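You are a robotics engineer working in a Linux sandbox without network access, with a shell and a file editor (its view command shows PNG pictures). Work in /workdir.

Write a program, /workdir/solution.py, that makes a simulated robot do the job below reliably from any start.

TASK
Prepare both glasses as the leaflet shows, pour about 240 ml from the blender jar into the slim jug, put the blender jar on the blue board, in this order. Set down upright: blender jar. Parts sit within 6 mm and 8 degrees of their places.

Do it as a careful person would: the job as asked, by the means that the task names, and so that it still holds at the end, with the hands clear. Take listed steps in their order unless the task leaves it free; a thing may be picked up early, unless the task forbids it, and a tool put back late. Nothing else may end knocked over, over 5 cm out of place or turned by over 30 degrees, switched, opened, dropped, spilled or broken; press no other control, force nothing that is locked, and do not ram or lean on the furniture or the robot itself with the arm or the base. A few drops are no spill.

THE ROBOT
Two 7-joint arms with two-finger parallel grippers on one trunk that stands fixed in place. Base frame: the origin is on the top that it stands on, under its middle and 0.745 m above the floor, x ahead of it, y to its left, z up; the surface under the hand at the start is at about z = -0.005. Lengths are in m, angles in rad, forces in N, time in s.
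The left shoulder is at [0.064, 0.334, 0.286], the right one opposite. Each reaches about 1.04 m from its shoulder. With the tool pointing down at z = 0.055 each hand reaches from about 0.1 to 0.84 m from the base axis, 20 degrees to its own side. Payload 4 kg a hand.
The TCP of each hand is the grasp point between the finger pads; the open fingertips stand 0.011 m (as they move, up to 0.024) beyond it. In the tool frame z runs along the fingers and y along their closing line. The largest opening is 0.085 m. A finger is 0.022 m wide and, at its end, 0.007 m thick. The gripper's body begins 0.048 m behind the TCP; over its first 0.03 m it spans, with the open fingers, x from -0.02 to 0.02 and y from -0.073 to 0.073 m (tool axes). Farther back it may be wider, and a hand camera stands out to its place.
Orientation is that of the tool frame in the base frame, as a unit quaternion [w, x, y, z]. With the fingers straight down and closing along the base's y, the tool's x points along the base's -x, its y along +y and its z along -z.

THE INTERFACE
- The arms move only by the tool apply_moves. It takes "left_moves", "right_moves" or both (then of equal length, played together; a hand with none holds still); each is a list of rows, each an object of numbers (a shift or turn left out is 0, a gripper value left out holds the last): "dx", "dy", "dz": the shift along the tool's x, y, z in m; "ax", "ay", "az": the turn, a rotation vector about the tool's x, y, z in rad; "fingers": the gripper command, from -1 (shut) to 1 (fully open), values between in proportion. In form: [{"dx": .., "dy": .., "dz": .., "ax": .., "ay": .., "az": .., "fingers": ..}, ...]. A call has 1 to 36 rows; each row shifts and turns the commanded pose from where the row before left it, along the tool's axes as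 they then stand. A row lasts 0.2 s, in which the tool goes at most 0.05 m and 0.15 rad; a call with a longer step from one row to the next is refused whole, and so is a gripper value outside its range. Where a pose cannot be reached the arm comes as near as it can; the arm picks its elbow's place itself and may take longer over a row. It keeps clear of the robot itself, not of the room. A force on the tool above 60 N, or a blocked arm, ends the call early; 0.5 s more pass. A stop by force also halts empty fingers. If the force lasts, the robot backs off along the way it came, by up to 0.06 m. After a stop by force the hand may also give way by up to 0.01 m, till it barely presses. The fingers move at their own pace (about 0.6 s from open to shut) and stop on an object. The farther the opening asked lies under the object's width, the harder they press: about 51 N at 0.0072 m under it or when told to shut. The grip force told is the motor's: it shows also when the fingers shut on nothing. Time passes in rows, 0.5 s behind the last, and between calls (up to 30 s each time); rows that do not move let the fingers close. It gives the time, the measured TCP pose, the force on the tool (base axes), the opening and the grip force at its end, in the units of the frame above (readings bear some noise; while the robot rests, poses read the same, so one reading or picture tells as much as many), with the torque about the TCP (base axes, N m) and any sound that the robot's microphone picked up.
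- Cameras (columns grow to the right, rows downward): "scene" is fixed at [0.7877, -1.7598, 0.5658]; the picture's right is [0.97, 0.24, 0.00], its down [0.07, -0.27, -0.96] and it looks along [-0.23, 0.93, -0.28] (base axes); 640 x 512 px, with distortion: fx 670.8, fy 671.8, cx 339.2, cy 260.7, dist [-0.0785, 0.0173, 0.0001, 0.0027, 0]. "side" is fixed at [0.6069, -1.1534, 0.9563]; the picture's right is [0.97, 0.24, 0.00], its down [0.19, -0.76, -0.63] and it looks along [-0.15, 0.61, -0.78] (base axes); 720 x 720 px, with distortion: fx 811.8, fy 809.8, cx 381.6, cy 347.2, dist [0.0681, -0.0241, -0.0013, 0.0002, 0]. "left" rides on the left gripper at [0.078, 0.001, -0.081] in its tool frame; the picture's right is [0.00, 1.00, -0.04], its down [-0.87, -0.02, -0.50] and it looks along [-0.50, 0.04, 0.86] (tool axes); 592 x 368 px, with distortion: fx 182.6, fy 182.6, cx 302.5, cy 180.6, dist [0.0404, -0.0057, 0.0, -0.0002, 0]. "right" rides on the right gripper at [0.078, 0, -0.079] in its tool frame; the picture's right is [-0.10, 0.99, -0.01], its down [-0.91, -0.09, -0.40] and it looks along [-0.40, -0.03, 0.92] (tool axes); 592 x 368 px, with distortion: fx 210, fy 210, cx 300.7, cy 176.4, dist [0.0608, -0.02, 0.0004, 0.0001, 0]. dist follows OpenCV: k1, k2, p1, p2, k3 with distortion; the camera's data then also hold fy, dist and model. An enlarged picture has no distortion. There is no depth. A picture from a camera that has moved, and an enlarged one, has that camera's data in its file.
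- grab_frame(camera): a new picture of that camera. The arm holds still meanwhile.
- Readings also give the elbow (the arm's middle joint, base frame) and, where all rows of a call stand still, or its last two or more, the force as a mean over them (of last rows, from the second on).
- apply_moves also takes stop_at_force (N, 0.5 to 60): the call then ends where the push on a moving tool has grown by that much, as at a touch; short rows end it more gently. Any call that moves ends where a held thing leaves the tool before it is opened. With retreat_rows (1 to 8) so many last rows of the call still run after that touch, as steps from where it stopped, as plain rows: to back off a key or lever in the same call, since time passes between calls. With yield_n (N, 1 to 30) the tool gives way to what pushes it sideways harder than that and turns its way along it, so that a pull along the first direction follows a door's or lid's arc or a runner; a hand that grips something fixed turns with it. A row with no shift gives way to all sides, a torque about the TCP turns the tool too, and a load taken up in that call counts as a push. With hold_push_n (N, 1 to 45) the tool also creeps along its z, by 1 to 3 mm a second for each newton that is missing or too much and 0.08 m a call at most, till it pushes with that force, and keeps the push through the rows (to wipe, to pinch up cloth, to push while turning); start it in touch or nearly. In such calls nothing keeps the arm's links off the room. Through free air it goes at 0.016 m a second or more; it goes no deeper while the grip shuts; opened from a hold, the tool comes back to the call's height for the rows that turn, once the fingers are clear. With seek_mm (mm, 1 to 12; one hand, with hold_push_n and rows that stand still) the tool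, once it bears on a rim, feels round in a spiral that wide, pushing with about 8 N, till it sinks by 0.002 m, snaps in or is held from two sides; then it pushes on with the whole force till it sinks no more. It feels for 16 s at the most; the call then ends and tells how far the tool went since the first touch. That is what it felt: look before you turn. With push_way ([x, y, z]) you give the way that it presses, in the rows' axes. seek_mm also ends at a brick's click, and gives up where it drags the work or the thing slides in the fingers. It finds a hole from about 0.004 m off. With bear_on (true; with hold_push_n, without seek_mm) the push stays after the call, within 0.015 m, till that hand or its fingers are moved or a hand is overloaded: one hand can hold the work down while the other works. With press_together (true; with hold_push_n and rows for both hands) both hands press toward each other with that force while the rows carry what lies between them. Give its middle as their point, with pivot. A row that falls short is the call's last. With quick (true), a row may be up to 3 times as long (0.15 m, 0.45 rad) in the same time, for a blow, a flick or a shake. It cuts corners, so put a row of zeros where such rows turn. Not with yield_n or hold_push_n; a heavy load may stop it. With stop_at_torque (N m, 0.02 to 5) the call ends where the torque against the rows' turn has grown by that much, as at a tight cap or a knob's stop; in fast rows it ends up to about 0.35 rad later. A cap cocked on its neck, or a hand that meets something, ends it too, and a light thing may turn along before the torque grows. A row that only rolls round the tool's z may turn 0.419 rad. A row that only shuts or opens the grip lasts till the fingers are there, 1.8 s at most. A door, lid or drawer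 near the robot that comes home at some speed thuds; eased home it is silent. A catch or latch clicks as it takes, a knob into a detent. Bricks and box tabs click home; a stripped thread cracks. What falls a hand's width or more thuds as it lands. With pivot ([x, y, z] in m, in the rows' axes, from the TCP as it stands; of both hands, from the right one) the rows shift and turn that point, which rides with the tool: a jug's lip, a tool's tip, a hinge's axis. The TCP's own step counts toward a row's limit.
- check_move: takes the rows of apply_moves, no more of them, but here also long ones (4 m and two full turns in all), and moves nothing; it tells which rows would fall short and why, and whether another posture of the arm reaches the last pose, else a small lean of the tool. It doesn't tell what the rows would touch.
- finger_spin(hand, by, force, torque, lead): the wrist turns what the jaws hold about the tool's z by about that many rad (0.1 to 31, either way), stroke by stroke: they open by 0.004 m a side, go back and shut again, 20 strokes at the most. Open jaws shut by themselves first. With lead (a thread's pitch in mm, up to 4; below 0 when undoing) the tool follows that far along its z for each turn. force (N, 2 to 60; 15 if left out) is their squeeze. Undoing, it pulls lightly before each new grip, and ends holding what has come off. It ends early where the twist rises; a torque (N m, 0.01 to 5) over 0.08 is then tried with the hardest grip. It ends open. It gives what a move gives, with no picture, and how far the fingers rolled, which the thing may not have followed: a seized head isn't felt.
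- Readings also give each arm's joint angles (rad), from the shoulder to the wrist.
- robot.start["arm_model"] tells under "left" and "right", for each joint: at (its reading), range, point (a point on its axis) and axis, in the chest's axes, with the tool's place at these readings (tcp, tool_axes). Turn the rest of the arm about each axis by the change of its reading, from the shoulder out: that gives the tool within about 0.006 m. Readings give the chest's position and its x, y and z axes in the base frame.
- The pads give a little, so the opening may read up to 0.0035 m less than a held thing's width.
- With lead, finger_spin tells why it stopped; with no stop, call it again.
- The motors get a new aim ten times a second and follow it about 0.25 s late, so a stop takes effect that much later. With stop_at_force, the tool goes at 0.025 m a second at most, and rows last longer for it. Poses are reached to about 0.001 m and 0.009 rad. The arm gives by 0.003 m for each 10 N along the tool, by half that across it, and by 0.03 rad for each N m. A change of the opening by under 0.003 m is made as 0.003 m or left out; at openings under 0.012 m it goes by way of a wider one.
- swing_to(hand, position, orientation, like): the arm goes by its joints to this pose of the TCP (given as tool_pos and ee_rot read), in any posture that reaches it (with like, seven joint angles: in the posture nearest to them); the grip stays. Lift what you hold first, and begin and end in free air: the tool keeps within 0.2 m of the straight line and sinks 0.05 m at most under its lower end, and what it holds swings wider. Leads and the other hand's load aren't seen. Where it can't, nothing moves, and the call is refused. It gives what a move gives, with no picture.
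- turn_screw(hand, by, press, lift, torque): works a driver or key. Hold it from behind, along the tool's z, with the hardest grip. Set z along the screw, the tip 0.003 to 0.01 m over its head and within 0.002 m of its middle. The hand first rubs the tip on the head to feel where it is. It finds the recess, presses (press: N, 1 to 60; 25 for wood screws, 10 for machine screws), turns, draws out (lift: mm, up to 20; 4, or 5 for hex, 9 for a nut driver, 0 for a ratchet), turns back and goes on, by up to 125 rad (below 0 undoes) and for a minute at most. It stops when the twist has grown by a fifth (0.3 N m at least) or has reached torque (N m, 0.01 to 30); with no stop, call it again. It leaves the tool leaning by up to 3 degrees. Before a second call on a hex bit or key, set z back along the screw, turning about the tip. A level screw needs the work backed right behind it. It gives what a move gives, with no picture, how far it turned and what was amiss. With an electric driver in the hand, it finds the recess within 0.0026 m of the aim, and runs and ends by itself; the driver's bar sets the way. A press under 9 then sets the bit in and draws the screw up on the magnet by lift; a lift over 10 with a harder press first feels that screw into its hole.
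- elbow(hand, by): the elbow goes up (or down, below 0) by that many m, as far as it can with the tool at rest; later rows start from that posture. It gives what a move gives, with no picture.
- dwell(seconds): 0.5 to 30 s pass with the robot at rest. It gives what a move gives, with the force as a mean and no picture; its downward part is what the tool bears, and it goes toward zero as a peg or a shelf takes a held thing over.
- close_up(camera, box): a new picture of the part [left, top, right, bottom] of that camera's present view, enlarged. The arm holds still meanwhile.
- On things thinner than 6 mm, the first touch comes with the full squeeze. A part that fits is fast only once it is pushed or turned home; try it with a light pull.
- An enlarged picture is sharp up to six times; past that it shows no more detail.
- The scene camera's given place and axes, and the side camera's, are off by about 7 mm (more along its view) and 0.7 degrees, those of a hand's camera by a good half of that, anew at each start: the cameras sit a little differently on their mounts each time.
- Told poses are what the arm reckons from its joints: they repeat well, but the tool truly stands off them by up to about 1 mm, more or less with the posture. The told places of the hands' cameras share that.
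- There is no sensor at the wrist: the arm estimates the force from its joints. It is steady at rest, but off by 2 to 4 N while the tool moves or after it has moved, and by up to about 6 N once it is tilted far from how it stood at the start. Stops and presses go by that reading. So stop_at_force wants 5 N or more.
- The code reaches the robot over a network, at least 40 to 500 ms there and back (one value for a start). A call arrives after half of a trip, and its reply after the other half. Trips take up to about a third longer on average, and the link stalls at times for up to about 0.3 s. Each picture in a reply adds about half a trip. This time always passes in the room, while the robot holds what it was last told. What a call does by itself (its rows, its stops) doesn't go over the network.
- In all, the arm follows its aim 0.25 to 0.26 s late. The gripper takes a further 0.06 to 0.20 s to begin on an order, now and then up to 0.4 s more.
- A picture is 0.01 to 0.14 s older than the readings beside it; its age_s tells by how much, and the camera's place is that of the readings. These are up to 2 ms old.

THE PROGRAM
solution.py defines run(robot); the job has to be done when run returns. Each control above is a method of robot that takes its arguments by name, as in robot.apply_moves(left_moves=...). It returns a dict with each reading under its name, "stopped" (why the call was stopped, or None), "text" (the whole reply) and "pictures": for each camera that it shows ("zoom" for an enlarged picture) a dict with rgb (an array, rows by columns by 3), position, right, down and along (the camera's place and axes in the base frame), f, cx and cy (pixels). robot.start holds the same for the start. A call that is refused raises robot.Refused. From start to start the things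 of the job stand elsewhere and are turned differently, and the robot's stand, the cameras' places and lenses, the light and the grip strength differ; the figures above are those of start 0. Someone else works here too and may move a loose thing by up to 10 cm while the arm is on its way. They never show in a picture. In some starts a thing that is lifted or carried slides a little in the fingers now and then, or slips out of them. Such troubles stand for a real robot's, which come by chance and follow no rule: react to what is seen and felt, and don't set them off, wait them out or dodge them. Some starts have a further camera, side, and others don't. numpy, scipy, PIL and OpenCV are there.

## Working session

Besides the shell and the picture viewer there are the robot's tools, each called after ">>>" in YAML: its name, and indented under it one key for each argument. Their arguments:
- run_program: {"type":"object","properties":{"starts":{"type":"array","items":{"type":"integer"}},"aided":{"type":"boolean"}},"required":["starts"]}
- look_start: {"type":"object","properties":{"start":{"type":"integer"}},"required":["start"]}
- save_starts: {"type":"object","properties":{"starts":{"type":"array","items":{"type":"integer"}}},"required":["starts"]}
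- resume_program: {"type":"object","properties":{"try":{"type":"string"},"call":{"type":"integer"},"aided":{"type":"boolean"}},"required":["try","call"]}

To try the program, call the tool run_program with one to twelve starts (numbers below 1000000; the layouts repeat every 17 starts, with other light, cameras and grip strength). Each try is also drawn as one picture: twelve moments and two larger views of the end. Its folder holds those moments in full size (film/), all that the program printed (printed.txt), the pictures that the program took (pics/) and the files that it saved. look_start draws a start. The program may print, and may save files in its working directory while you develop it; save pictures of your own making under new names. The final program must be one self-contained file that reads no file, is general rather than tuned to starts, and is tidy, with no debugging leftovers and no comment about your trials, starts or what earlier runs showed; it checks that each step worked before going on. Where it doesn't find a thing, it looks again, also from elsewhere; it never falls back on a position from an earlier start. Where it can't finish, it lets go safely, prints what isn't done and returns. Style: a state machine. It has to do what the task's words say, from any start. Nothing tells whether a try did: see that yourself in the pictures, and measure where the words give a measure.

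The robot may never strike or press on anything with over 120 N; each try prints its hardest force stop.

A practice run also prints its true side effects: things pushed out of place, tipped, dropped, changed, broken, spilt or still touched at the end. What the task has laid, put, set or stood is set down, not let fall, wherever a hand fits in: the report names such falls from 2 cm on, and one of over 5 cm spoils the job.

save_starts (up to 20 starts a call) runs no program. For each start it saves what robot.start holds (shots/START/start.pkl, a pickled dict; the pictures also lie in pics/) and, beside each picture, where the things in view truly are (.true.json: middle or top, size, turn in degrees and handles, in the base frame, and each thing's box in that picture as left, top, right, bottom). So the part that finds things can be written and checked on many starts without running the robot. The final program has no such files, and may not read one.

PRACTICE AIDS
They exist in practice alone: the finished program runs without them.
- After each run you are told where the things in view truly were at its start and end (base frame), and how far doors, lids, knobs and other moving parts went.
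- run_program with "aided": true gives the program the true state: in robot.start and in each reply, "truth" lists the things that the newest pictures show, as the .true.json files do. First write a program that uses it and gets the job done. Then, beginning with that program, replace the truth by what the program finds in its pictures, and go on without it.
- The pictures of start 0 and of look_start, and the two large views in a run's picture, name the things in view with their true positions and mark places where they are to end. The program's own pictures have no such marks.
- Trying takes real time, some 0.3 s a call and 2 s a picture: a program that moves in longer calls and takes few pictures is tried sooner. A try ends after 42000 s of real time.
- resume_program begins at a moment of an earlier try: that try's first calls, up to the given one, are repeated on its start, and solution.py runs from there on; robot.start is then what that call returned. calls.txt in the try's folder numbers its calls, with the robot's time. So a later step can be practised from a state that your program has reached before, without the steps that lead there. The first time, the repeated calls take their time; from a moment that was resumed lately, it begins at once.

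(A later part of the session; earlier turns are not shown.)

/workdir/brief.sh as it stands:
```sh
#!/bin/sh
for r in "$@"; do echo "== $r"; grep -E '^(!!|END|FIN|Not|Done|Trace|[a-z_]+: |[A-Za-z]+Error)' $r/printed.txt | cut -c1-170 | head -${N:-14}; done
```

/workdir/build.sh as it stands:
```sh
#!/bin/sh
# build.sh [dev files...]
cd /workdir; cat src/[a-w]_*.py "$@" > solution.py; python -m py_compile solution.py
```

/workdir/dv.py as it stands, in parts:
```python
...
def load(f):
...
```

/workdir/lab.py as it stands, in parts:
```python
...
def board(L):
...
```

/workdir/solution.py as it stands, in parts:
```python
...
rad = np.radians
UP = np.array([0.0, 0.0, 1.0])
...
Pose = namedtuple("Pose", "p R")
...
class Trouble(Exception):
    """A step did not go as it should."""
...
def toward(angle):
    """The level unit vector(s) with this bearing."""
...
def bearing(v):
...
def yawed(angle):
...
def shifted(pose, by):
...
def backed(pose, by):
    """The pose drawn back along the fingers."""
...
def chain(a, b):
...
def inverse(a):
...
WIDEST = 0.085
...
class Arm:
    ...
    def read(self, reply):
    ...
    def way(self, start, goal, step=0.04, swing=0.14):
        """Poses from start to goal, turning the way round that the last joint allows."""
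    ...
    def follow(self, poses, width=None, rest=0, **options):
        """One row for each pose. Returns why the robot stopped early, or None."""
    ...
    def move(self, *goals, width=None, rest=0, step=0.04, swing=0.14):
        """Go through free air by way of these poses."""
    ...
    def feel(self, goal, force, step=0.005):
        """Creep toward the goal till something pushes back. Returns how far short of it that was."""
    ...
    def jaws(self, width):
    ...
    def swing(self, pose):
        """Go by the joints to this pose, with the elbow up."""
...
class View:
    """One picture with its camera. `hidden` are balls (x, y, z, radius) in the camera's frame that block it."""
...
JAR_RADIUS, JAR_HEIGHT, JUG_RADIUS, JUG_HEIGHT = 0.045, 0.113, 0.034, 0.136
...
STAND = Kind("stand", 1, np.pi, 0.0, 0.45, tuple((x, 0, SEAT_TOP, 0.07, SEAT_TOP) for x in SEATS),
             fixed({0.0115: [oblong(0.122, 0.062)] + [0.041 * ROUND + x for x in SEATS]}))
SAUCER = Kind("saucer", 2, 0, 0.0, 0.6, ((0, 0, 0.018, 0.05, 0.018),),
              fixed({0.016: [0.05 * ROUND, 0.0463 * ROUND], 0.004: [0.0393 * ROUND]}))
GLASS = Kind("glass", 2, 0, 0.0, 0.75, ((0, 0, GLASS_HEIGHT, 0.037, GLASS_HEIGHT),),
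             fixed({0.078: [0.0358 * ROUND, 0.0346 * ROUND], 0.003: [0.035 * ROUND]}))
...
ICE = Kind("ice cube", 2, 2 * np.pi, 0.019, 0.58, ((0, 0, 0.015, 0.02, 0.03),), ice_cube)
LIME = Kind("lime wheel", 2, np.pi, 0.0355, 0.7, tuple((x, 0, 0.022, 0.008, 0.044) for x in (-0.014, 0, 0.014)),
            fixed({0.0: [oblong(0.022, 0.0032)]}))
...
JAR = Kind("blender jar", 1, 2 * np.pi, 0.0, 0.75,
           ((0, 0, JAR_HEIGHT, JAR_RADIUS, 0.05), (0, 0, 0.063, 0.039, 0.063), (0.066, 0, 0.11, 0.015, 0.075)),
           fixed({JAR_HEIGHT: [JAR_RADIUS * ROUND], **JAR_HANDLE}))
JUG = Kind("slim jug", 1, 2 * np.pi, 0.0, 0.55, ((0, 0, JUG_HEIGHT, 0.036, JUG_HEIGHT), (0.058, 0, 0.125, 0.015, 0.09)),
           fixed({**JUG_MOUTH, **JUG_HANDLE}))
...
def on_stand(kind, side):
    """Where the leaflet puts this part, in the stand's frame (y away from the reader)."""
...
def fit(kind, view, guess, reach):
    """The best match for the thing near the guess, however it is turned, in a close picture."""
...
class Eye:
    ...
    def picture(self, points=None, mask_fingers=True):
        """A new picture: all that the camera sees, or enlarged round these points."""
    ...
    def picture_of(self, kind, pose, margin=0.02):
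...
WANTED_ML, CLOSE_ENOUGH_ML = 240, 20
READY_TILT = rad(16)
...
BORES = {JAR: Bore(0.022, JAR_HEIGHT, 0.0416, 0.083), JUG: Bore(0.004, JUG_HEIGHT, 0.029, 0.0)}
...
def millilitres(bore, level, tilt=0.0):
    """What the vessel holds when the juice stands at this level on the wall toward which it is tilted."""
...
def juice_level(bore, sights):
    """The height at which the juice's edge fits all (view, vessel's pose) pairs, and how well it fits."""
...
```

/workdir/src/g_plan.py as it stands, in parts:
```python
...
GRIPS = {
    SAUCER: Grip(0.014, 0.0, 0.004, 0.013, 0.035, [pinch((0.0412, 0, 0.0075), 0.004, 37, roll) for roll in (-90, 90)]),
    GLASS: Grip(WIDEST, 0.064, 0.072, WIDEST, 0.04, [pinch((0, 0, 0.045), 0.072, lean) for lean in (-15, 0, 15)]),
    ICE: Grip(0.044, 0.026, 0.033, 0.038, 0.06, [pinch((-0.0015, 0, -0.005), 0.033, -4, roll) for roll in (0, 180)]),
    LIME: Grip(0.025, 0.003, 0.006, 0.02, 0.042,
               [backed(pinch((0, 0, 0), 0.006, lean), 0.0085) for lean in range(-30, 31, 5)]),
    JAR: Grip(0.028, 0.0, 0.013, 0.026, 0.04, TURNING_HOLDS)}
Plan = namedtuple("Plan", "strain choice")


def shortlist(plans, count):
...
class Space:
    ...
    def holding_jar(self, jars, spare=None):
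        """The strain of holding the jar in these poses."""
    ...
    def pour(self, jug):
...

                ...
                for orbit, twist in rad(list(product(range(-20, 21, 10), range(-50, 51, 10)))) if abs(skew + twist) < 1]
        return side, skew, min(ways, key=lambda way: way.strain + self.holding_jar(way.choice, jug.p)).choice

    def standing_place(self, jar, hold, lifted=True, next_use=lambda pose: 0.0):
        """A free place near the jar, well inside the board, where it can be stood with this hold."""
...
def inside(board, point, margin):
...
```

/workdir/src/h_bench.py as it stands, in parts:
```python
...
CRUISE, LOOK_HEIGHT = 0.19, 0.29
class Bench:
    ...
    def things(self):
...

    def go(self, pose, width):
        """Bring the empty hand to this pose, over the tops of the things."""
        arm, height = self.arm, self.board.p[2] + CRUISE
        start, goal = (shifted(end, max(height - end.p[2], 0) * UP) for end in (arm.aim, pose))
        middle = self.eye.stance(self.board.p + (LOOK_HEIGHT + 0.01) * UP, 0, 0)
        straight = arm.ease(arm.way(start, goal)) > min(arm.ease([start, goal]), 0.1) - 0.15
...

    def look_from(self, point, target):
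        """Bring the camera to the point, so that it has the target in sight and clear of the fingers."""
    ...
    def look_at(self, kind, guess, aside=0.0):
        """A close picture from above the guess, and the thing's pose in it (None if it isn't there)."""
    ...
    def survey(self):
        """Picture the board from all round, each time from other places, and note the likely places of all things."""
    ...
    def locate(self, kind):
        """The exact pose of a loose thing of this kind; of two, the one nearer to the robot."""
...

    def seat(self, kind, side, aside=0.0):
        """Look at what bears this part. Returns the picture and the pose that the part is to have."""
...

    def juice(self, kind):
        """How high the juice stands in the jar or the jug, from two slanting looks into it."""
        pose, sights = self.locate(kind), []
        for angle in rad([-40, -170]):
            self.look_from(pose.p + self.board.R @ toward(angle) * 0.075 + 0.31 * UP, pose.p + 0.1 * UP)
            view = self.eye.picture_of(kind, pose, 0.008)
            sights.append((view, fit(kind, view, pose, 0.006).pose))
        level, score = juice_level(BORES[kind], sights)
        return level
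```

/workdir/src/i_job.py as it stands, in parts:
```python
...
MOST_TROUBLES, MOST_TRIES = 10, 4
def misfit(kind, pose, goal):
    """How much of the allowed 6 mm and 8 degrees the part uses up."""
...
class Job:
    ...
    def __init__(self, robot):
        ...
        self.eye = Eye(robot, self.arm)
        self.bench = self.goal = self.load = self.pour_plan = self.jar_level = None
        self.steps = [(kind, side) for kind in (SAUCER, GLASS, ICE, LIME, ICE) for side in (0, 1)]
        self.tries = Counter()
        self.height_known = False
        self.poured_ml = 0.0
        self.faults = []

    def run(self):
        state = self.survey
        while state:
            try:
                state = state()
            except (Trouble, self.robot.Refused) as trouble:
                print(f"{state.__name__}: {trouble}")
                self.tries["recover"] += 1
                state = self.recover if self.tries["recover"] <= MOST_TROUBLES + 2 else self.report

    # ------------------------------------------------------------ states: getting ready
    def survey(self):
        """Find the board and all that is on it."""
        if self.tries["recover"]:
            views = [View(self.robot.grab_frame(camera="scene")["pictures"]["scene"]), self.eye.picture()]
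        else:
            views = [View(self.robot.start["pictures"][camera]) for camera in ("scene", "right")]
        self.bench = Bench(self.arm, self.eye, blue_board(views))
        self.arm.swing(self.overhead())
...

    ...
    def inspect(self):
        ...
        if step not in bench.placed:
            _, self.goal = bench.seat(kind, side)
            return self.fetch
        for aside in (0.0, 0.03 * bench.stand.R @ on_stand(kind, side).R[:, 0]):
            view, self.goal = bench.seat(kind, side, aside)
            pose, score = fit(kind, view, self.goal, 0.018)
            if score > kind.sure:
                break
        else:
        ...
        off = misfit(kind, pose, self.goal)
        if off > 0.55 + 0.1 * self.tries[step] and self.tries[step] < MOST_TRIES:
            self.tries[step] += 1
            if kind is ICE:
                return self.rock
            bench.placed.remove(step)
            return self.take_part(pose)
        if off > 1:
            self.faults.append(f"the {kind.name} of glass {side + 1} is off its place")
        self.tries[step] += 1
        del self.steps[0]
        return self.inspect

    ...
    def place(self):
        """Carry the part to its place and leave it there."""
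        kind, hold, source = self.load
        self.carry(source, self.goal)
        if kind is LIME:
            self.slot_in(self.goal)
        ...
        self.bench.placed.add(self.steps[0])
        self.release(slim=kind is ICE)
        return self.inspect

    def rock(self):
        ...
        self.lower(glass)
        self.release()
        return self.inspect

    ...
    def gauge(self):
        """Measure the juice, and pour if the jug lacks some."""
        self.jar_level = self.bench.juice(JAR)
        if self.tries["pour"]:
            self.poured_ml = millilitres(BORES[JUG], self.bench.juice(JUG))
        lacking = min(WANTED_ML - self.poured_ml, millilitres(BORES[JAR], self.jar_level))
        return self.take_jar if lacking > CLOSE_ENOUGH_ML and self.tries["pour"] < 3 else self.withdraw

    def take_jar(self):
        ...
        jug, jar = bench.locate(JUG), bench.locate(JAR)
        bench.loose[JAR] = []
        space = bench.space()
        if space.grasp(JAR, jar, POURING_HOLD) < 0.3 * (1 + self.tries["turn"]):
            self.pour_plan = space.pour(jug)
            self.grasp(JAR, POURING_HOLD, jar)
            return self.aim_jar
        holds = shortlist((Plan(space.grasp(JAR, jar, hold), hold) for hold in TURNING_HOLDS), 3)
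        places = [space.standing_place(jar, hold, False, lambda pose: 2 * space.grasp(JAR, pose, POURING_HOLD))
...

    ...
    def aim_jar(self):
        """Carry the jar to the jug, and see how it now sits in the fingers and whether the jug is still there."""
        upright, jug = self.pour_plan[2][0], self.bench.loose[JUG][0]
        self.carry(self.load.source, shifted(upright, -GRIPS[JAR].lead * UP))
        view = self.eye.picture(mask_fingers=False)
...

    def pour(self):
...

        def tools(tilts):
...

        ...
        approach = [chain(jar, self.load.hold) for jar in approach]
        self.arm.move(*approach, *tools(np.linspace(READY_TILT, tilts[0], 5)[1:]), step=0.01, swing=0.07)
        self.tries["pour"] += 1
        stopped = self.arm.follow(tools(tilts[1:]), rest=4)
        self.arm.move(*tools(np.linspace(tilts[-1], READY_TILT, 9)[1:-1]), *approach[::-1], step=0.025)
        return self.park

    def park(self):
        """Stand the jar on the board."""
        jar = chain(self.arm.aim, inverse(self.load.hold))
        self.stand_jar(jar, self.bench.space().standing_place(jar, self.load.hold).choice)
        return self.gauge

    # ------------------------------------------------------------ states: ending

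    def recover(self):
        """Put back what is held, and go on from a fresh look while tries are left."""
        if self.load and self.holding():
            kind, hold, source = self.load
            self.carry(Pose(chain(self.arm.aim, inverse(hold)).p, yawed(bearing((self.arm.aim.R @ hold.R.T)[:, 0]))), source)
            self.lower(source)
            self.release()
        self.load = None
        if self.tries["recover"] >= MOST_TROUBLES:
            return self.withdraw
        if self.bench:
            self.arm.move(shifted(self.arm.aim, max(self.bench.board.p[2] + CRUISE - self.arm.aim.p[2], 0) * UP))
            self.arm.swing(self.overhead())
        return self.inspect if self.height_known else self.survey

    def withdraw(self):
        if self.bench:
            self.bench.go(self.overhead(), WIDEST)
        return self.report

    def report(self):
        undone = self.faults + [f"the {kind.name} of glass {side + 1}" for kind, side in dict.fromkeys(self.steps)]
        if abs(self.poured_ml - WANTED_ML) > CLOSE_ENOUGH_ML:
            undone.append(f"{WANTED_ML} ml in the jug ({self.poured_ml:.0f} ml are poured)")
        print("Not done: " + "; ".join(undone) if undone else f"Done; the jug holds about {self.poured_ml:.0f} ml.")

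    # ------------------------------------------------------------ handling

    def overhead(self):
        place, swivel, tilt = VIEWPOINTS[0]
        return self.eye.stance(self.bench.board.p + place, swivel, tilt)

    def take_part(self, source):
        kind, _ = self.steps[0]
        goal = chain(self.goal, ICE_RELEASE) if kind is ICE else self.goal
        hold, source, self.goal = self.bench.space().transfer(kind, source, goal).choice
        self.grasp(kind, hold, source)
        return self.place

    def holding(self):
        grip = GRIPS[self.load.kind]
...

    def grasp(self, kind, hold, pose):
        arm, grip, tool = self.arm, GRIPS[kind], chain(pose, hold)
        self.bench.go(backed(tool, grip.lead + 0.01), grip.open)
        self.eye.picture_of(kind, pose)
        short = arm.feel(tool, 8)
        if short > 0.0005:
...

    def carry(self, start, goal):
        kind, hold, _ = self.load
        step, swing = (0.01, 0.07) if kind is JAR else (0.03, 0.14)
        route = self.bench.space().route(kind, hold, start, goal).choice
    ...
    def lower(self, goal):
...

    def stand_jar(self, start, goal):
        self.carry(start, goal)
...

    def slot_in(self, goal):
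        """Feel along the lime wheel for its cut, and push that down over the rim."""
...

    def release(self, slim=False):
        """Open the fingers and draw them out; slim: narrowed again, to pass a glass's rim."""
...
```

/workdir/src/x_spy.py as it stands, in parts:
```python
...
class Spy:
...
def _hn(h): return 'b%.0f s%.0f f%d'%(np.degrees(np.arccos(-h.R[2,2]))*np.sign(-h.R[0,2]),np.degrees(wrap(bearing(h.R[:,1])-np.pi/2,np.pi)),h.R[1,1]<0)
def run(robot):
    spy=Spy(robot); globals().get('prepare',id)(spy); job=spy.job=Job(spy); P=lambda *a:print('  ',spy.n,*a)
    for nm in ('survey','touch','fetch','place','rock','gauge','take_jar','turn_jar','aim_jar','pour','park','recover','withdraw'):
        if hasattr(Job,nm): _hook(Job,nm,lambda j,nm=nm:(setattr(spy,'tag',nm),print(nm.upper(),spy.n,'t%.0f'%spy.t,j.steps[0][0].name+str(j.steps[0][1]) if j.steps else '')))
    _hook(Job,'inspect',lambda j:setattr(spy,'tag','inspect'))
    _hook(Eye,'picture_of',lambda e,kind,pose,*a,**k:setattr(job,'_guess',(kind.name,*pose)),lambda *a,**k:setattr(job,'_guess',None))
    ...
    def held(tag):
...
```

```bash
cd /workdir && cp -r src src_backup_024 && python - <<'EOF'
import re
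p='src/i_job.py'; s=open(p).read()
def rep(a,b,cnt=1):
    global s
    assert s.count(a)==cnt,(a,s.count(a))
    s=s.replace(a,b)

rep('''        self.bench = self.goal = self.load = self.pour_plan = self.jar_level = None
        self.steps = [(kind, side) for kind in (SAUCER, GLASS, ICE, LIME, ICE) for side in (0, 1)]
        self.tries = Counter()
        self.height_known = False
        self.poured_ml = 0.0
        self.faults = []

    def run(self):
        state = self.survey
        while state:
            try:
                state = state()
            except (Trouble, self.robot.Refused) as trouble:
                print(f"{state.__name__}: {trouble}")
                self.tries["recover"] += 1
                state = self.recover if self.tries["recover"] <= MOST_TROUBLES + 2 else self.report
''','''        self.bench = self.goal = self.load = self.pour_plan = self.jar_level = None
        # The ice comes a second time, as a check: setting the lime wheels may make it slide.
        self.steps = [(kind, side) for kind in (SAUCER, GLASS, ICE, LIME, ICE) for side in (0, 1)]
        self.tries = Counter()
        self.misplaced = set()
        self.height_known = self.parked = False
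        self.first_ml = self.poured_ml = self.jug_ml = 0.0

    def run(self):
        state, remedies = self.survey, [self.report, self.give_up] + [self.recover] * MOST_TROUBLES
        while state:
            try:
                state = state()
            except Exception as trouble:
                print(f"{state.__name__}: {trouble}")
                state = remedies.pop()
''')
rep('''        if self.tries["recover"]:
            views = [View(self.robot.grab_frame(camera="scene")["pictures"]["scene"]), self.eye.picture()]
        else:
            views = [View(self.robot.start["pictures"][camera]) for camera in ("scene", "right")]
''','''        views = [View(self.robot.grab_frame(camera="scene")["pictures"]["scene"]), self.eye.picture()]
''')
rep('''            _, self.goal = bench.seat(kind, side)
            return self.fetch
        for aside in (0.0, 0.03 * bench.stand.R @ on_stand(kind, side).R[:, 0]):
            view, self.goal = bench.seat(kind, side, aside)
            pose, score = fit(kind, view, self.goal, 0.018)
''','''            self.look_at_seat(kind, side)
            return self.fetch
        for aside in (0.0, 0.03 * bench.stand.R @ on_stand(kind, side).R[:, 0]):
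            view = self.look_at_seat(kind, side, aside)
            pose, score = fit(kind, view, self.goal, 0.018)
''')
rep('''        if off > 0.55 + 0.1 * self.tries[step] and self.tries[step] < MOST_TRIES:
            self.tries[step] += 1
            if kind is ICE:
                return self.rock
            bench.placed.remove(step)
            return self.take_part(pose)
        if off > 1:
            self.faults.append(f"the {kind.name} of glass {side + 1} is off its place")
        self.tries[step] += 1
        del self.steps[0]
''','''        self.tries[step] += 1
        if off > 0.45 + 0.1 * self.tries[step] and self.tries[step] <= MOST_TRIES:
            if kind is ICE:
                return self.rock
            bench.placed.remove(step)
            return self.take_part(pose)
        self.misplaced = self.misplaced | {step} if off > 1 else self.misplaced - {step}
        del self.steps[0]
''')
rep('''        self.release(slim=kind is ICE)
''','''        self.release()
''')
rep('''        """Measure the juice, and pour if the jug lacks some."""
        self.jar_level = self.bench.juice(JAR)
        if self.tries["pour"]:
            self.poured_ml = millilitres(BORES[JUG], self.bench.juice(JUG))
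        lacking = min(WANTED_ML - self.poured_ml, millilitres(BORES[JAR], self.jar_level))
        return self.take_jar if lacking > CLOSE_ENOUGH_ML and self.tries["pour"] < 3 else self.withdraw
''','''        """Measure what has left the jar and what the jug holds, and see whether the jar stands on the board."""
        bench = self.bench
        self.jar_level = bench.juice(JAR)
        self.parked = inside(bench.board, bench.loose[JAR][0].p, JAR_RADIUS)
        if not self.tries["pour"]:
            self.first_ml = millilitres(BORES[JAR], self.jar_level)
        self.poured_ml = self.first_ml - millilitres(BORES[JAR], self.jar_level)
        if self.poured_ml > CLOSE_ENOUGH_ML:
            self.jug_ml = millilitres(BORES[JUG], bench.juice(JUG))
            self.poured_ml = max(self.poured_ml, self.jug_ml)
        return self.take_jar if self.more_to_pour() or not self.parked else self.withdraw
''')
rep('''        bench.loose[JAR] = []
        space = bench.space()
''','''        bench.loose[JAR], self.parked = [], False
        space = bench.space()
''')
rep('''            return self.aim_jar
''','''            return self.aim_jar if self.more_to_pour() else self.park
''')
rep('''        upright, jug = self.pour_plan[2][0], self.bench.loose[JUG][0]
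''','''        upright, jug = self.pour_plan.approach[0], self.bench.loose[JUG][0]
''')
rep('''        self.arm.move(*approach, *tools(np.linspace(READY_TILT, tilts[0], 5)[1:]), step=0.01, swing=0.07)
        self.tries["pour"] += 1
        stopped = self.arm.follow(tools(tilts[1:]), rest=4)
        self.arm.move(*tools(np.linspace(tilts[-1], READY_TILT, 9)[1:-1]), *approach[::-1], step=0.025)
        return self.park
''','''        self.arm.move(*approach, *tools(np.arange(tilts[0], READY_TILT, -rad(2))[::-1]), step=0.01, swing=0.07)
        self.tries["pour"] += 1
        self.arm.follow(tools(tilts[1:]), rest=4)
        tilt = np.arccos(self.held().R[2, 2])
        self.arm.move(*tools(np.linspace(tilt, READY_TILT, 9)[1:-1]), *approach[::-1], step=0.025)
        return self.park
''')
rep('''        jar = chain(self.arm.aim, inverse(self.load.hold))
        self.stand_jar(jar, self.bench.space().standing_place(jar, self.load.hold).choice)
        return self.gauge
''','''        place = self.bench.space().standing_place(self.held(), self.load.hold).choice
        self.carry(place)
        self.lower(place)
        self.bench.loose[JAR] = [place]
        self.release()
        return self.gauge
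''')
a=s.index('    def recover(self):'); b=s.index('    # ------------------------------------------------------------ handling')
s=s[:a]+'''    def recover(self):
        """Put back what is held, and go on from a fresh look."""
        if self.load:
            if self.holding():
                self.carry(self.load.source)
                self.lower(self.load.source)
            self.release()
        if self.bench:
            self.arm.move(self.bench.cruising(self.arm.aim))
            self.arm.swing(self.overhead())
        if not self.height_known:
            return self.survey
        self.bench.survey()
        return self.inspect

    def give_up(self):
        """Lower what is still held till it is borne, and let go of it."""
        if self.load:
            self.arm.feel(shifted(self.arm.aim, (self.bench.board.p[2] - self.held().p[2]) * UP), 8)
            self.release()
        return self.withdraw

    def withdraw(self):
        """Take the hand clear of the things."""
        if self.bench:
            self.bench.go(self.overhead(), WIDEST)
        return self.report

    def report(self):
        """Tell what is not done."""
        parts = dict.fromkeys([*self.misplaced, *self.steps])
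        undone = [f"the {('left', 'right')[side]} {kind.name} is not in its place" for kind, side in parts]
        if abs(self.jug_ml - WANTED_ML) > CLOSE_ENOUGH_ML:
            undone.append(f"the jug is seen to hold {self.jug_ml:.0f} ml instead of {WANTED_ML}")
        if self.poured_ml - self.jug_ml > CLOSE_ENOUGH_ML:
            undone.append("more juice has left the jar than has reached the jug")
        if not self.parked:
            undone.append("the blender jar is not seen to stand on the board")
        print("Not done: " + "; ".join(undone) if undone else f"Done; the jug holds about {self.jug_ml:.0f} ml.")

'''+s[b:]
rep('''    def take_part(self, source):''','''    def more_to_pour(self):
        return min(WANTED_ML, self.first_ml) - self.poured_ml > CLOSE_ENOUGH_ML and self.tries["pour"] < MOST_TRIES

    def look_at_seat(self, kind, side, aside=0.0):
        """Look at what bears this part and take the part's goal from it. Returns the picture."""
        bench, bearer = self.bench, {SAUCER: STAND, GLASS: SAUCER}.get(kind, GLASS)
        expected = bench.stand if bearer is STAND else chain(bench.stand, on_stand(bearer, side))
        view, pose = bench.look_at(bearer, expected, aside)
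        if pose is None:
            if bearer is not STAND:
                self.steps.insert(0, (bearer, side))
            raise Trouble(f"the {bearer.name} is not where it was")
        self.goal = shifted(chain(bench.stand, on_stand(kind, side)), 0.0 if bearer is STAND else pose.p - expected.p)
        return view

    def take_part(self, source):''')
rep('''    def holding(self):''','''    def held(self):
        """The pose of the load."""
        return chain(self.arm.aim, inverse(self.load.hold))

    def holding(self):''')
rep('''        arm, grip, tool = self.arm, GRIPS[kind], chain(pose, hold)
        self.bench.go(backed(tool, grip.lead + 0.01), grip.open)
        self.eye.picture_of(kind, pose)
''','''        """Go to the thing, make sure that it has not been moved meanwhile, and close the fingers on it."""
        arm, grip, tool = self.arm, GRIPS[kind], chain(pose, hold)
        ready = backed(tool, grip.lead + 0.01)
        self.bench.go(ready, grip.open)
        seen, score = fit(kind, self.eye.picture_of(kind, pose), pose, 0.004)
        if score < kind.sure or misfit(kind, seen, pose) > 1:
            _, seen = self.bench.look_at(kind, pose)
            if seen is None or misfit(kind, seen, pose) > 0.6:
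                raise Trouble(f"the {kind.name} is not where it was")
            self.bench.go(ready, grip.open)
''')
rep('''    def carry(self, start, goal):
        kind, hold, _ = self.load
''','''    def carry(self, goal):
        """Bring the load, level, to just above the goal."""
        (kind, hold, _), held = self.load, self.held()
        start = Pose(held.p, yawed(bearing(held.R[:, 0])))
''')
rep('''        kind, hold, source = self.load
        self.carry(source, self.goal)
        if kind is LIME:''','''        self.carry(self.goal)
        if self.load.kind is LIME:''')
rep('''self.carry(self.load.source, shifted(upright''','''self.carry(shifted(upright''')
a=s.index('    def stand_jar('); b=s.index('    def slot_in(')
s=s[:a]+s[b:]
a=s.index('    def release(')
s=s[:a]+'''    def release(self):
        """Open the fingers and draw them out; from the ice narrowed again, to pass the glass's rim."""
        kind, self.load = self.load.kind, None
        grip = GRIPS[kind]
        self.arm.jaws(grip.release)
        if kind is ICE and self.steps[0] in self.bench.placed:
            self.arm.jaws(grip.ask)
        self.arm.move(backed(self.arm.aim, grip.lead + 0.01), step=0.012)
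'''
open(p,'w').write(s)

open('src/j_run.py','w').write('''

def run(robot):
    Job(robot).run()
''')

p='src/h_bench.py'; s=open(p).read()
rep('''    def go(self, pose, width):
        """Bring the empty hand to this pose, over the tops of the things."""
        arm, height = self.arm, self.board.p[2] + CRUISE
        start, goal = (shifted(end, max(height - end.p[2], 0) * UP) for end in (arm.aim, pose))
''','''    def cruising(self, pose):
        return shifted(pose, max(self.board.p[2] + CRUISE - pose.p[2], 0) * UP)

    def go(self, pose, width):
        """Bring the empty hand to this pose, over the tops of the things."""
        arm, start, goal = self.arm, self.cruising(self.arm.aim), self.cruising(pose)
''')
a=s.index('    def seat(')
s=s[:a]+'''    def juice(self, kind):
        """How high the juice stands in the jar or the jug, from two slanting looks into it that agree."""
        pose, sights = self.locate(kind), []
        for angle in rad([-40, -170, -75, -140]):
            self.look_from(pose.p + self.board.R @ toward(angle) * 0.075 + 0.31 * UP, pose.p + 0.1 * UP)
            view = self.eye.picture_of(kind, pose, 0.008)
            sights.append((view, fit(kind, view, pose, 0.006).pose))
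            if len(sights) > 1:
                level, score = juice_level(BORES[kind], sights[-2:])
                if score > 0.9:
                    return level
        raise Trouble(f"the juice in the {kind.name} is not made out")
'''
open(p,'w').write(s)

p='src/g_plan.py'; s=open(p).read()
rep('''Plan = namedtuple("Plan", "strain choice")
''','''Plan = namedtuple("Plan", "strain choice")
Pour = namedtuple("Pour", "side skew approach")
''')
rep('''        return side, skew, min(ways, key=lambda way: way.strain + self.holding_jar(way.choice, jug.p)).choice
''','''        return Pour(side, skew, min(ways, key=lambda way: way.strain + self.holding_jar(way.choice, jug.p)).choice)
''')
open(p,'w').write(s)
EOF
grep -n "level\|tilts" runs/023_start22/printed.txt | head; grep -n "brentq" src/*.py; ./build.sh src/x_spy.py && python -m pyflakes solution.py 2>/dev/null | head; sed -n 1,60p runs/020_start13/printed.txt | cut -c1-150
```

```text
4:   56 tilts [290. 240.] [23.5 31.  38.  40.4 42.7 44.9 47.1 49.1 51.  52.9 54.7 56.3 57.9 59.5 61.  62.5 64.  65.6 67.2 68.9 70.7 72.5 74.4 75.2 75.2 67.2 59.2 55.2]
13:   70 level [0.0347 1.7362] 48 ml
17:   76 level [0.0966 2.1956] 244 ml
src/a_geom.py:13:from scipy.optimize import brentq, least_squares
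SURVEY 0 t0 saucer0
   17 z0 0.0066 by -0.0004 [0.007]
   17 survey stand:2 blender jar:2 saucer:1 saucer:0 ice dish:3 glass:1 glass:0 slim jug:1 lime wheel:4 lime wheel:5 ice cube:9 ice cube:10
TOUCH 17 t40 saucer0
   21 fit stand 1.14 [0.8 1. ] 0 true[-0.8  0.7  0.4] y0 t0
   23 short 8.3
   24 z0 0.0069 by 0.0003 [0.007]
   26 fit stand 1.12 [0.1 0.4] 0 true[-0.9  0.3  0.1] y-0 t0
FETCH 26 t80 saucer0
   28 fit saucer 1.91 [ 1.1 -0.5] -0 true[-1.1  0.7  0.1] y0 t0
   28 strain 0.38
   33 grasp b37 s-90 f0 w 0.0038 47.8 F [ 1.9 -0.2  4.6] true[ 0.8 -0.4  0. ] y-0 t0 j3 0.4
PLACE 33 t100 saucer0
   35 carry b37 s-90 f0 w 0.0038 48.0 F [ 1.4 -0.7  0.6] true[ 1.3  0.7 -1.1] y0 t1 j3 0.4
   36 short 2.6
   36 lower b37 s-90 f0 w 0.0038 47.9 F [2.3 0.6 1.7] true[ 0.9 -0.  -0.1] y-0 t0 j3 0.3
   43 fit stand 1.05 [-0.8 -0.2] 0 true[0.8 0.1 0.1] y-0 t0
   43 fit saucer 1.95 [ 1.9 -0.3] -0 true[-0.9  0.3  0.1] y0 t0
   45 fit stand 1.04 [-0.  -0.1] 0 true[0.8 0.1 0.1] y-0 t0
FETCH 45 t130 saucer1
   47 fit saucer 1.91 [ 1.4 -0.1] -0 true[-0.9  1.4  0.1] y-0 t0
   47 strain 0.32
   51 grasp b37 s-90 f0 w 0.0046 48.4 F [2.3 0.  2. ] true[ 0.1  0.2 -0.8] y-0 t0 j3 0.1
PLACE 51 t145 saucer1
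   53 carry b37 s-90 f0 w 0.0046 47.9 F [-0.7 -0.1 -0.2] true[ 0.3  0.2 -0.5] y-0 t2 j3 -0.0
   54 lower b37 s-90 f0 w 0.0046 48.3 F [ 0.  -0.3  3.5] true[ 0.9 -0.2  0.4] y0 t1 j3 -0.0
   58 fit stand 0.97 [0.5 0.1] 0 true[0.3 0.1 0.1] y-0 t0
   58 fit saucer 1.91 [1.  0.1] -0 true[-0.9 -0.   0.1] y0 t0
   60 fit saucer 1.97 [ 1.8 -0.2] -0 true[-1.2  0.2  0.1] y-0 t0
FETCH 60 t169 glass0
   62 fit glass 1.28 [1.6 0.1] -0 true[-0.8 -0.6  0.6] y-0 t0
   62 strain 0.15
   66 grasp b-15 s0 f0 w 0.0717 51.1 F [1.4 0.4 1.9] true[ 2.1  0.1 -0.5] y0 t0 j3 -0.0
PLACE 66 t186 glass0
   68 carry b-15 s0 f0 w 0.0717 51.3 F [ 0.8 -0.9 -0.1] true[ 1.2 -0.3 -0.8] y-0 t0 j3 0.2
   69 short 4.0
   69 lower b-15 s0 f0 w 0.0717 50.5 F [ 1.  -0.5  0.8] true[ 1.9 -0.  -0.4] y-0 t0 j3 0.1
   73 fit saucer 0.82 [0.8 0. ] -0 true[-0.2  0.   0.1] y-0 t0
   73 fit glass 1.40 [0.2 0.6] -0 true[-1.3 -0.1  0.6] y0 t0
   75 fit saucer 1.94 [ 1.  -0.4] -0 true[-0.9  0.5  0.1] y0 t0
FETCH 75 t209 glass1
   77 fit glass 1.40 [-0.3 -1.3] -0 true[0.7 1.4 0.6] y0 t0
   77 strain 0.09
   81 grasp b-15 s0 f0 w 0.0717 50.6 F [-0.2 -0.3  1.4] true[-0.1 -0.   0.7] y-0 t0 j3 0.5
PLACE 81 t226 glass1
   83 carry b-15 s0 f0 w 0.0717 50.0 F [ 1.7 -0.8 -0.3] true[-0.3 -0.2  0.6] y0 t0 j3 0.4
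   84 short 3.1
   84 lower b-15 s0 f0 w 0.0717 50.4 F [ 1.5 -0.5  1.2] true[-0.4 -0.1  0.5] y0 t0 j3 0.3
   88 fit saucer 0.98 [1.1 0.2] -0 true[-1.  -0.1  0.1] y0 t0
   88 fit glass 1.47 [0.4 0. ] -0 true[-0.9  0.7  0.6] y0 t0
   90 fit glass 1.39 [1.  0.6] -0 true[-1.3 -0.1  0.6] y0 t0
FETCH 90 t250 ice cube0
   92 fit ice cube 0.99 [  1.7 -10. ] 109 true[1.5 0.5 0.1] y-0 t0
   92 strain 0.75
   96 grasp b-4 s0 f1 w 0.0333 41.0 F [ 1.2 -0.7  0.9] true[-0.8 -0.1  0.9] y-0 t0 j3 -0.1
PLACE 96 t266 ice cube0
   98 carry b-4 s0 f1 w 0.0333 41.3 F [ 0.4 -0.1 -0.1] true[-0.7 -0.2  0.4] y-0 t4 j3 0.3
   99 lower b-4 s0 f1 w 0.0329 39.8 F [ 0.8 -1.2 -0.3] true[-2.4  0.5 -3.4] y1 t5 j3 0.3
   104 fit glass 1.41 [1.4 2. ] -0 true[-0.7  0.3  0.6] y-0 t0
   104 fit ice cube 0.82 [-0.6 -1. ] -1 true[-1.5  0.9  0.1] y0 t0
```

```bash
cd /workdir && sed -i 's/import brentq, least_squares/import least_squares/' src/a_geom.py && python - <<'EOF'
p='src/i_job.py'; s=open(p).read()
a='''            if self.holding():
                self.carry(self.load.source)'''
assert a in s
s=s.replace(a,'''            if self.holding() and abs(self.held().p[2] - self.load.source.p[2]) > 0.003:
                self.carry(self.load.source)''')
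open(p,'w').write(s)
p='src/x_spy.py'; s=open(p).read()
s=s.replace("def run(robot):\n","MOST_TROUBLES=4\ndef run(robot):\n").replace("'recover','withdraw'","'recover','give_up','withdraw'")
open(p,'w').write(s)
EOF
./build.sh src/x_spy.py
```

```text
(no output)
```

>>> run_program:
  starts: [6,15]
  aided: true

```text
start 6: the program ran to its end; ended at 761 s after 292 calls; force stops 0; side effects: blender jar is still touched; picture: runs/024_start6/film.png
truly, at the start (base frame, m): teak glass stand middle [0.481, -0.506, 0.011], turned -52.0 degrees; steel glass saucer middle [0.359, -0.56, 0.012], turned 96.0 degrees; juice glass middle [0.386, -0.352, 0.042], turned -92.0 degrees; big ice cube middle [0.415, -0.699, 0.022], turned -8.0 degrees; lime wheel middle [0.259, -0.337, 0.039], turned -137.0 degrees; steel glass saucer middle [0.259, -0.455, 0.012], turned 96.0 degrees; juice glass middle [0.587, -0.722, 0.042], turned -46.0 degrees; big ice cube middle [0.467, -0.681, 0.022], turned 71.0 degrees; lime wheel middle [0.302, -0.296, 0.039], turned -137.0 degrees; blender jar middle [0.699, -0.612, 0.059], turned 56.0 degrees; slim jug middle [0.598, -0.482, 0.071], turned -59.0 degrees; blue board middle [0.468, -0.537, -0.003], turned -47.0 degrees; small steel cup middle [0.28, -0.316, 0.023], turned -47.0 degrees; napkin middle [0.288, -0.066, 0.006], its own corners [[0.306, -0.117, -0.009], [0.213, -0.078, 0.014], [0.232, -0.078, 0.005], [0.381, -0.065, -0.009]], 29% lying open; basket middle [0.437, 0.084, 0.006], turned 135.0 degrees
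truly, at the end (base frame, m): teak glass stand middle [0.481, -0.506, 0.011], turned -52.0 degrees; steel glass saucer middle [0.518, -0.555, 0.024], turned 76.0 degrees; juice glass middle [0.443, -0.456, 0.058], turned -128.0 degrees; big ice cube middle [0.443, -0.459, 0.038], turned -53.0 degrees; lime wheel middle [0.438, -0.422, 0.093], turned 97.0 degrees; steel glass saucer middle [0.443, -0.458, 0.024], turned 89.0 degrees; juice glass middle [0.516, -0.555, 0.058], turned -7.0 degrees; big ice cube middle [0.517, -0.557, 0.038], turned -52.0 degrees; lime wheel middle [0.548, -0.567, 0.093], turned 158.0 degrees; blender jar middle [0.427, -0.286, 0.178], turned 103.0 degrees; slim jug middle [0.598, -0.482, 0.071], turned -59.0 degrees; blue board middle [0.468, -0.537, -0.003], turned -47.0 degrees; small steel cup middle [0.28, -0.317, 0.023], turned -47.0 degrees; juice leaflet middle [0.67, -0.265, 0.123], turned -38.0 degrees; napkin middle [0.288, -0.066, 0.006], its own corners [[0.306, -0.117, -0.009], [0.213, -0.078, 0.014], [0.232, -0.078, 0.005], [0.381, -0.065, -0.009]], 29% lying open; basket middle [0.437, 0.084, 0.006], turned 135.0 degrees
truly, parts that move: yellow sweet box right front ear turns from 90 (shut) to 0 (open) degrees: -0 at the start, -0 to -0 on the way, -0 at the end

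start 15: the program ran to its end; ended at 695 s after 253 calls; force stops 0; side effects: none; picture: runs/024_start15/film.png
truly, at the start (base frame, m): teak glass stand middle [0.499, -0.56, 0.01], turned -44.0 degrees; steel glass saucer middle [0.359, -0.611, 0.011], turned 178.0 degrees; juice glass middle [0.439, -0.374, 0.041], turned 61.0 degrees; big ice cube middle [0.471, -0.744, 0.021], turned -142.0 degrees; lime wheel middle [0.283, -0.373, 0.038], turned -135.0 degrees; steel glass saucer middle [0.244, -0.484, 0.011], turned -127.0 degrees; juice glass middle [0.595, -0.735, 0.041], turned -144.0 degrees; big ice cube middle [0.418, -0.698, 0.021], turned -54.0 degrees; lime wheel middle [0.323, -0.334, 0.038], turned -135.0 degrees; blender jar middle [0.731, -0.633, 0.059], turned 41.0 degrees; slim jug middle [0.638, -0.518, 0.07], turned 137.0 degrees; blue board middle [0.496, -0.57, -0.004], turned -45.0 degrees
truly, at the end (base frame, m): teak glass stand middle [0.499, -0.561, 0.01], turned -44.0 degrees; steel glass saucer middle [0.544, -0.604, 0.023], turned -167.0 degrees; juice glass middle [0.455, -0.514, 0.057], turned 45.0 degrees; big ice cube middle [0.543, -0.604, 0.037], turned -44.0 degrees; lime wheel middle [0.447, -0.48, 0.092], turned 105.0 degrees; steel glass saucer middle [0.456, -0.518, 0.023], turned -141.0 degrees; juice glass middle [0.544, -0.604, 0.057], turned -93.0 degrees; big ice cube middle [0.456, -0.516, 0.037], turned -46.0 degrees; lime wheel middle [0.578, -0.613, 0.092], turned -15.0 degrees; blender jar middle [0.655, -0.689, 0.059], turned -140.0 degrees; slim jug middle [0.638, -0.518, 0.07], turned 137.0 degrees; blue board middle [0.496, -0.57, -0.004], turned -45.0 degrees; oval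 ice dish middle [0.45, -0.717, 0.008], turned 138.0 degrees; small steel cup middle [0.303, -0.353, 0.022], turned -45.0 degrees; juice leaflet middle [0.663, -0.28, 0.123], turned -48.0 degrees
truly, parts that move: yellow sweet box right front ear turns from 90 (shut) to 0 (open) degrees: -0 at the start, -0 to -0 on the way, -0 at the end; yellow sweet box inner wall turns from 90 (shut) to 0 (open) degrees: 0 at the start, 0 to 0 on the way, 0 at the end
```

```bash
cd /workdir; N=30 ./brief.sh runs/024_*; awk '/^GAUGE/{f=1} f' runs/024_start6/printed.txt | cut -c1-170 | head -90
```

```text
== runs/024_start15
Done; the jug holds about 244 ml.
END saucer true[1.2 1.1 0. ] y-0 t0 true[0.2 0.3 0. ] y0 t0
END glass true[-2.3  3.2 -0.5] y0 t0 true[ 0.2  0.3 -0.5] y-0 t0
END ice cube true[-0.2  2.5 -0. ] y-2 t0 true[-0.5 -0.4 -0. ] y0 t0
END lime wheel true[ 3.5 -3.3 -0.5] y-1 t0 true[ 0.5 -0.3 -0.5] y-1 t0
FIN 253 694.8 63.901833711
== runs/024_start6
take_jar: the blender jar is not in the fingers
aim_jar: the jar does not sit in the fingers as it should
park: it found no way there; nothing moved
recover: it found no way there; nothing moved
recover: it found no way there; nothing moved
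give_up: the arm fell short
Not done: the jug is seen to hold 0 ml instead of 240; the blender jar is not seen to stand on the board
END saucer true[ 0.8 -0.4  0. ] y0 t0 true[-0.6 -1.   0. ] y0 t0
END glass true[-0.8  0.8 -0.5] y-0 t0 true[-1.8 -2.6 -0.5] y0 t0
END ice cube true[ 1.6 -1.  -0. ] y-1 t0 true[ 0.4 -3.  -0. ] y0 t0
END lime wheel true[ 0.5 -0.1 -0.5] y-1 t0 true[-3.7 -0.5 -0.5] y0 t0
FIN 289 761.4 91.126817685
GAUGE 154 t365 
   156 fit blender jar 1.49 [-0.6 -0.2] -79 true[0.9 0.3 0.2] y-0 t0
   158 fit blender jar 1.57 [-0.4 -0. ] -2 true[1.3 0.4 0.2] y1 t0
   162 fit blender jar 1.55 [0.6 0.6] 3 true[ 0.3 -0.3  0.2] y-3 t0
   162 level [0.09   1.9769] 290 ml
TAKE_JAR 162 t381 
   166 fit slim jug 1.00 [0.3 0.3] 3 true[-0.4  0.8  0.7] y0 t0
   168 fit blender jar 1.54 [-0.   0.1] -0 true[0.9 0.2 0.2] y0 t0
   170 fit blender jar 0.37 [ 0.7 -0.2] -2 true[0.8 0.4 0.2] y0 t0
   172 fit blender jar 1.60 [ 0.2 -0. ] -2 true[1.3 0.2 0.2] y-0 t0
   174 short 46.1
take_jar: the blender jar is not in the fingers
RECOVER 177 t425 
   195 survey stand:2 blender jar:1 ice dish:2 slim jug:1 lime wheel:4 glass:3 lime wheel:3 ice cube:1 saucer:2 glass:3 saucer:2 ice cube:1
GAUGE 195 t464 
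   199 fit blender jar 1.53 [-0.4  0.6] -83 true[1.3 0.5 0.2] y0 t0
   201 fit blender jar 1.58 [-0.2 -0. ] -2 true[1.5 0.6 0.2] y2 t0
   205 fit blender jar 1.57 [0.5 0.9] 2 true[ 0.8 -0.4  0.2] y-2 t0
   205 level [0.09   1.9505] 290 ml
TAKE_JAR 205 t491 
   209 fit slim jug 1.02 [ 0.7 -0.4] 2 true[-0.5  1.   0.7] y0 t0
   211 fit blender jar 1.58 [-0.1  0.2] -0 true[1.4 0.4 0.2] y0 t0
   213 fit blender jar 0.33 [ 0.8 -2.1] 1 true[0.6 2.5 0.2] y-1 t0
   215 fit blender jar 1.55 [ 0. -0.] -0 true[1.3 0.4 0.2] y0 t0
   218 grasp b-20 s0 f1 w 0.0127 77.7 F [-0.1 -0.8 -0.8] true[ 1.   0.3 -0.2] y0 t0 j3 -0.1
TURN_JAR 218 t532 
TAKE_JAR 222 t549 
   224 fit slim jug 1.03 [ 0.1 -0.1] -0 true[-0.6  1.   0.7] y0 t0
   226 fit blender jar 1.50 [ 1.  -0.3] 1 true[-1.1 -1.1  0.2] y0 t0
   226 side 155 skew 40 upright strain 0.24
   228 fit blender jar 1.72 [-0.   0.5] -1 true[-1.1 -1.6  0.2] y1 t0
   230 grasp b30 s0 f0 w 0.0124 77.7 F [-0.7  0.6 -1. ] true[-0.4 -0.6 -1.3] y0 t0 j3 -0.0
AIM_JAR 230 t575 
   233 carry b30 s0 f0 w 0.0124 77.9 F [ 2.   0.9 -7.9] true[-0.3 -1.  -0.8] y1 t0 j3 -0.1
   234 inhand 0.69 sag 16.9 [ 25.2   0.8 -15.4] [(0, array([-6.7, -0.8, 11.6]))]
   234 mouth 0.52 [ 0.1  0.9 -0. ]
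aim_jar: the jar does not sit in the fingers as it should
RECOVER 234 t592 
   237 carry b30 s0 f0 w 0.0124 77.5 F [ 0.8  0.4 -6.6] true[-1.  -0.2 -0.8] y0 t1 j3 0.1
   238 lower b30 s0 f0 w 0.0124 77.5 F [-1.5  0.6  1.5] true[-0.2 -0.1 -1.7] y-0 t0 j3 0.1
   258 survey stand:2 blender jar:1 ice dish:2 slim jug:1 lime wheel:4 glass:3 lime wheel:2 ice cube:1 saucer:2 glass:3 saucer:1 ice cube:1
GAUGE 258 t658 
   262 fit blender jar 1.53 [0.5 0.3] -1 true[-1.3 -0.3  0.2] y-0 t0
   264 fit blender jar 1.73 [ 0.1 -0.1] 2 true[-1.4 -0.1  0.2] y-2 t0
   266 fit blender jar 1.43 [-0.3  0.4] -2 true[-1.  -0.7  0.2] y2 t0
   266 level [0.0897 0.8732] 289 ml
   268 fit blender jar 1.83 [ 0. -0.] 1 true[-1.3 -0.2  0.2] y-1 t0
   268 level [0.09   1.0258] 290 ml
TAKE_JAR 268 t688 
   270 fit slim jug 1.03 [-0.  -0.3] 2 true[-0.3  1.3  0.7] y-0 t0
   272 fit blender jar 1.53 [-0.1 -0.1] -0 true[-1.2 -0.1  0.2] y-0 t0
   272 side 155 skew 40 upright strain 0.24
   274 fit blender jar 1.66 [-0.3  0.9] -1 true[-0.9 -1.   0.2] y1 t0
   276 grasp b30 s0 f0 w 0.0124 77.7 F [ 0.8 -1.  -0.6] true[-1.6  0.6  0.4] y-0 t0 j3 -0.2
AIM_JAR 276 t714 
   279 carry b30 s0 f0 w 0.0124 77.2 F [ 1.6  1.1 -7.9] true[-0.5  0.5  0.6] y-0 t0 j3 -0.2
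   280 inhand 0.93 sag -6.6 [-12.6   3.1  -5.1] [(0, array([ 6.2, -2.6,  7.6]))]
   280 mouth 0.49 [ 0.7  0.9 -0. ]
POUR 280 t731 
   280 tilts [290. 240.] [23.7 31.2 38.2 40.5 42.8 45.  47.2 49.2 51.1 53.  54.7 56.4 58.  59.5 61.  62.6 64.1 65.7 67.3 69.  70.7 72.6 74.5 75.3 75.3 67.3 59.3 55.3]
   283 pour b23 s0 f0 w 0.0124 77.3 F [ 2.5  0.2 -2.8] true[ 4.2 -2.8  8.7] y-0 t7 j3 -0.2
PARK 283 t746 
park: it found no way there; nothing moved
RECOVER 285 t755 
recover: it found no way there; nothing moved
RECOVER 286 t756 
recover: it found no way there; nothing moved
GIVE_UP 287 t758 
give_up: the arm fell short
Not done: the jug is seen to hold 0 ml instead of 240; the blender jar is not seen to stand on the board
END saucer true[ 0.8 -0.4  0. ] y0 t0 true[-0.6 -1.   0. ] y0 t0
END glass true[-0.8  0.8 -0.5] y-0 t0 true[-1.8 -2.6 -0.5] y0 t0
END ice cube true[ 1.6 -1.  -0. ] y-1 t0 true[ 0.4 -3.  -0. ] y0 t0
END lime wheel true[ 0.5 -0.1 -0.5] y-1 t0 true[-3.7 -0.5 -0.5] y0 t0
FIN 289 761.4 91.126817685
                                                                                                                                                                          
```

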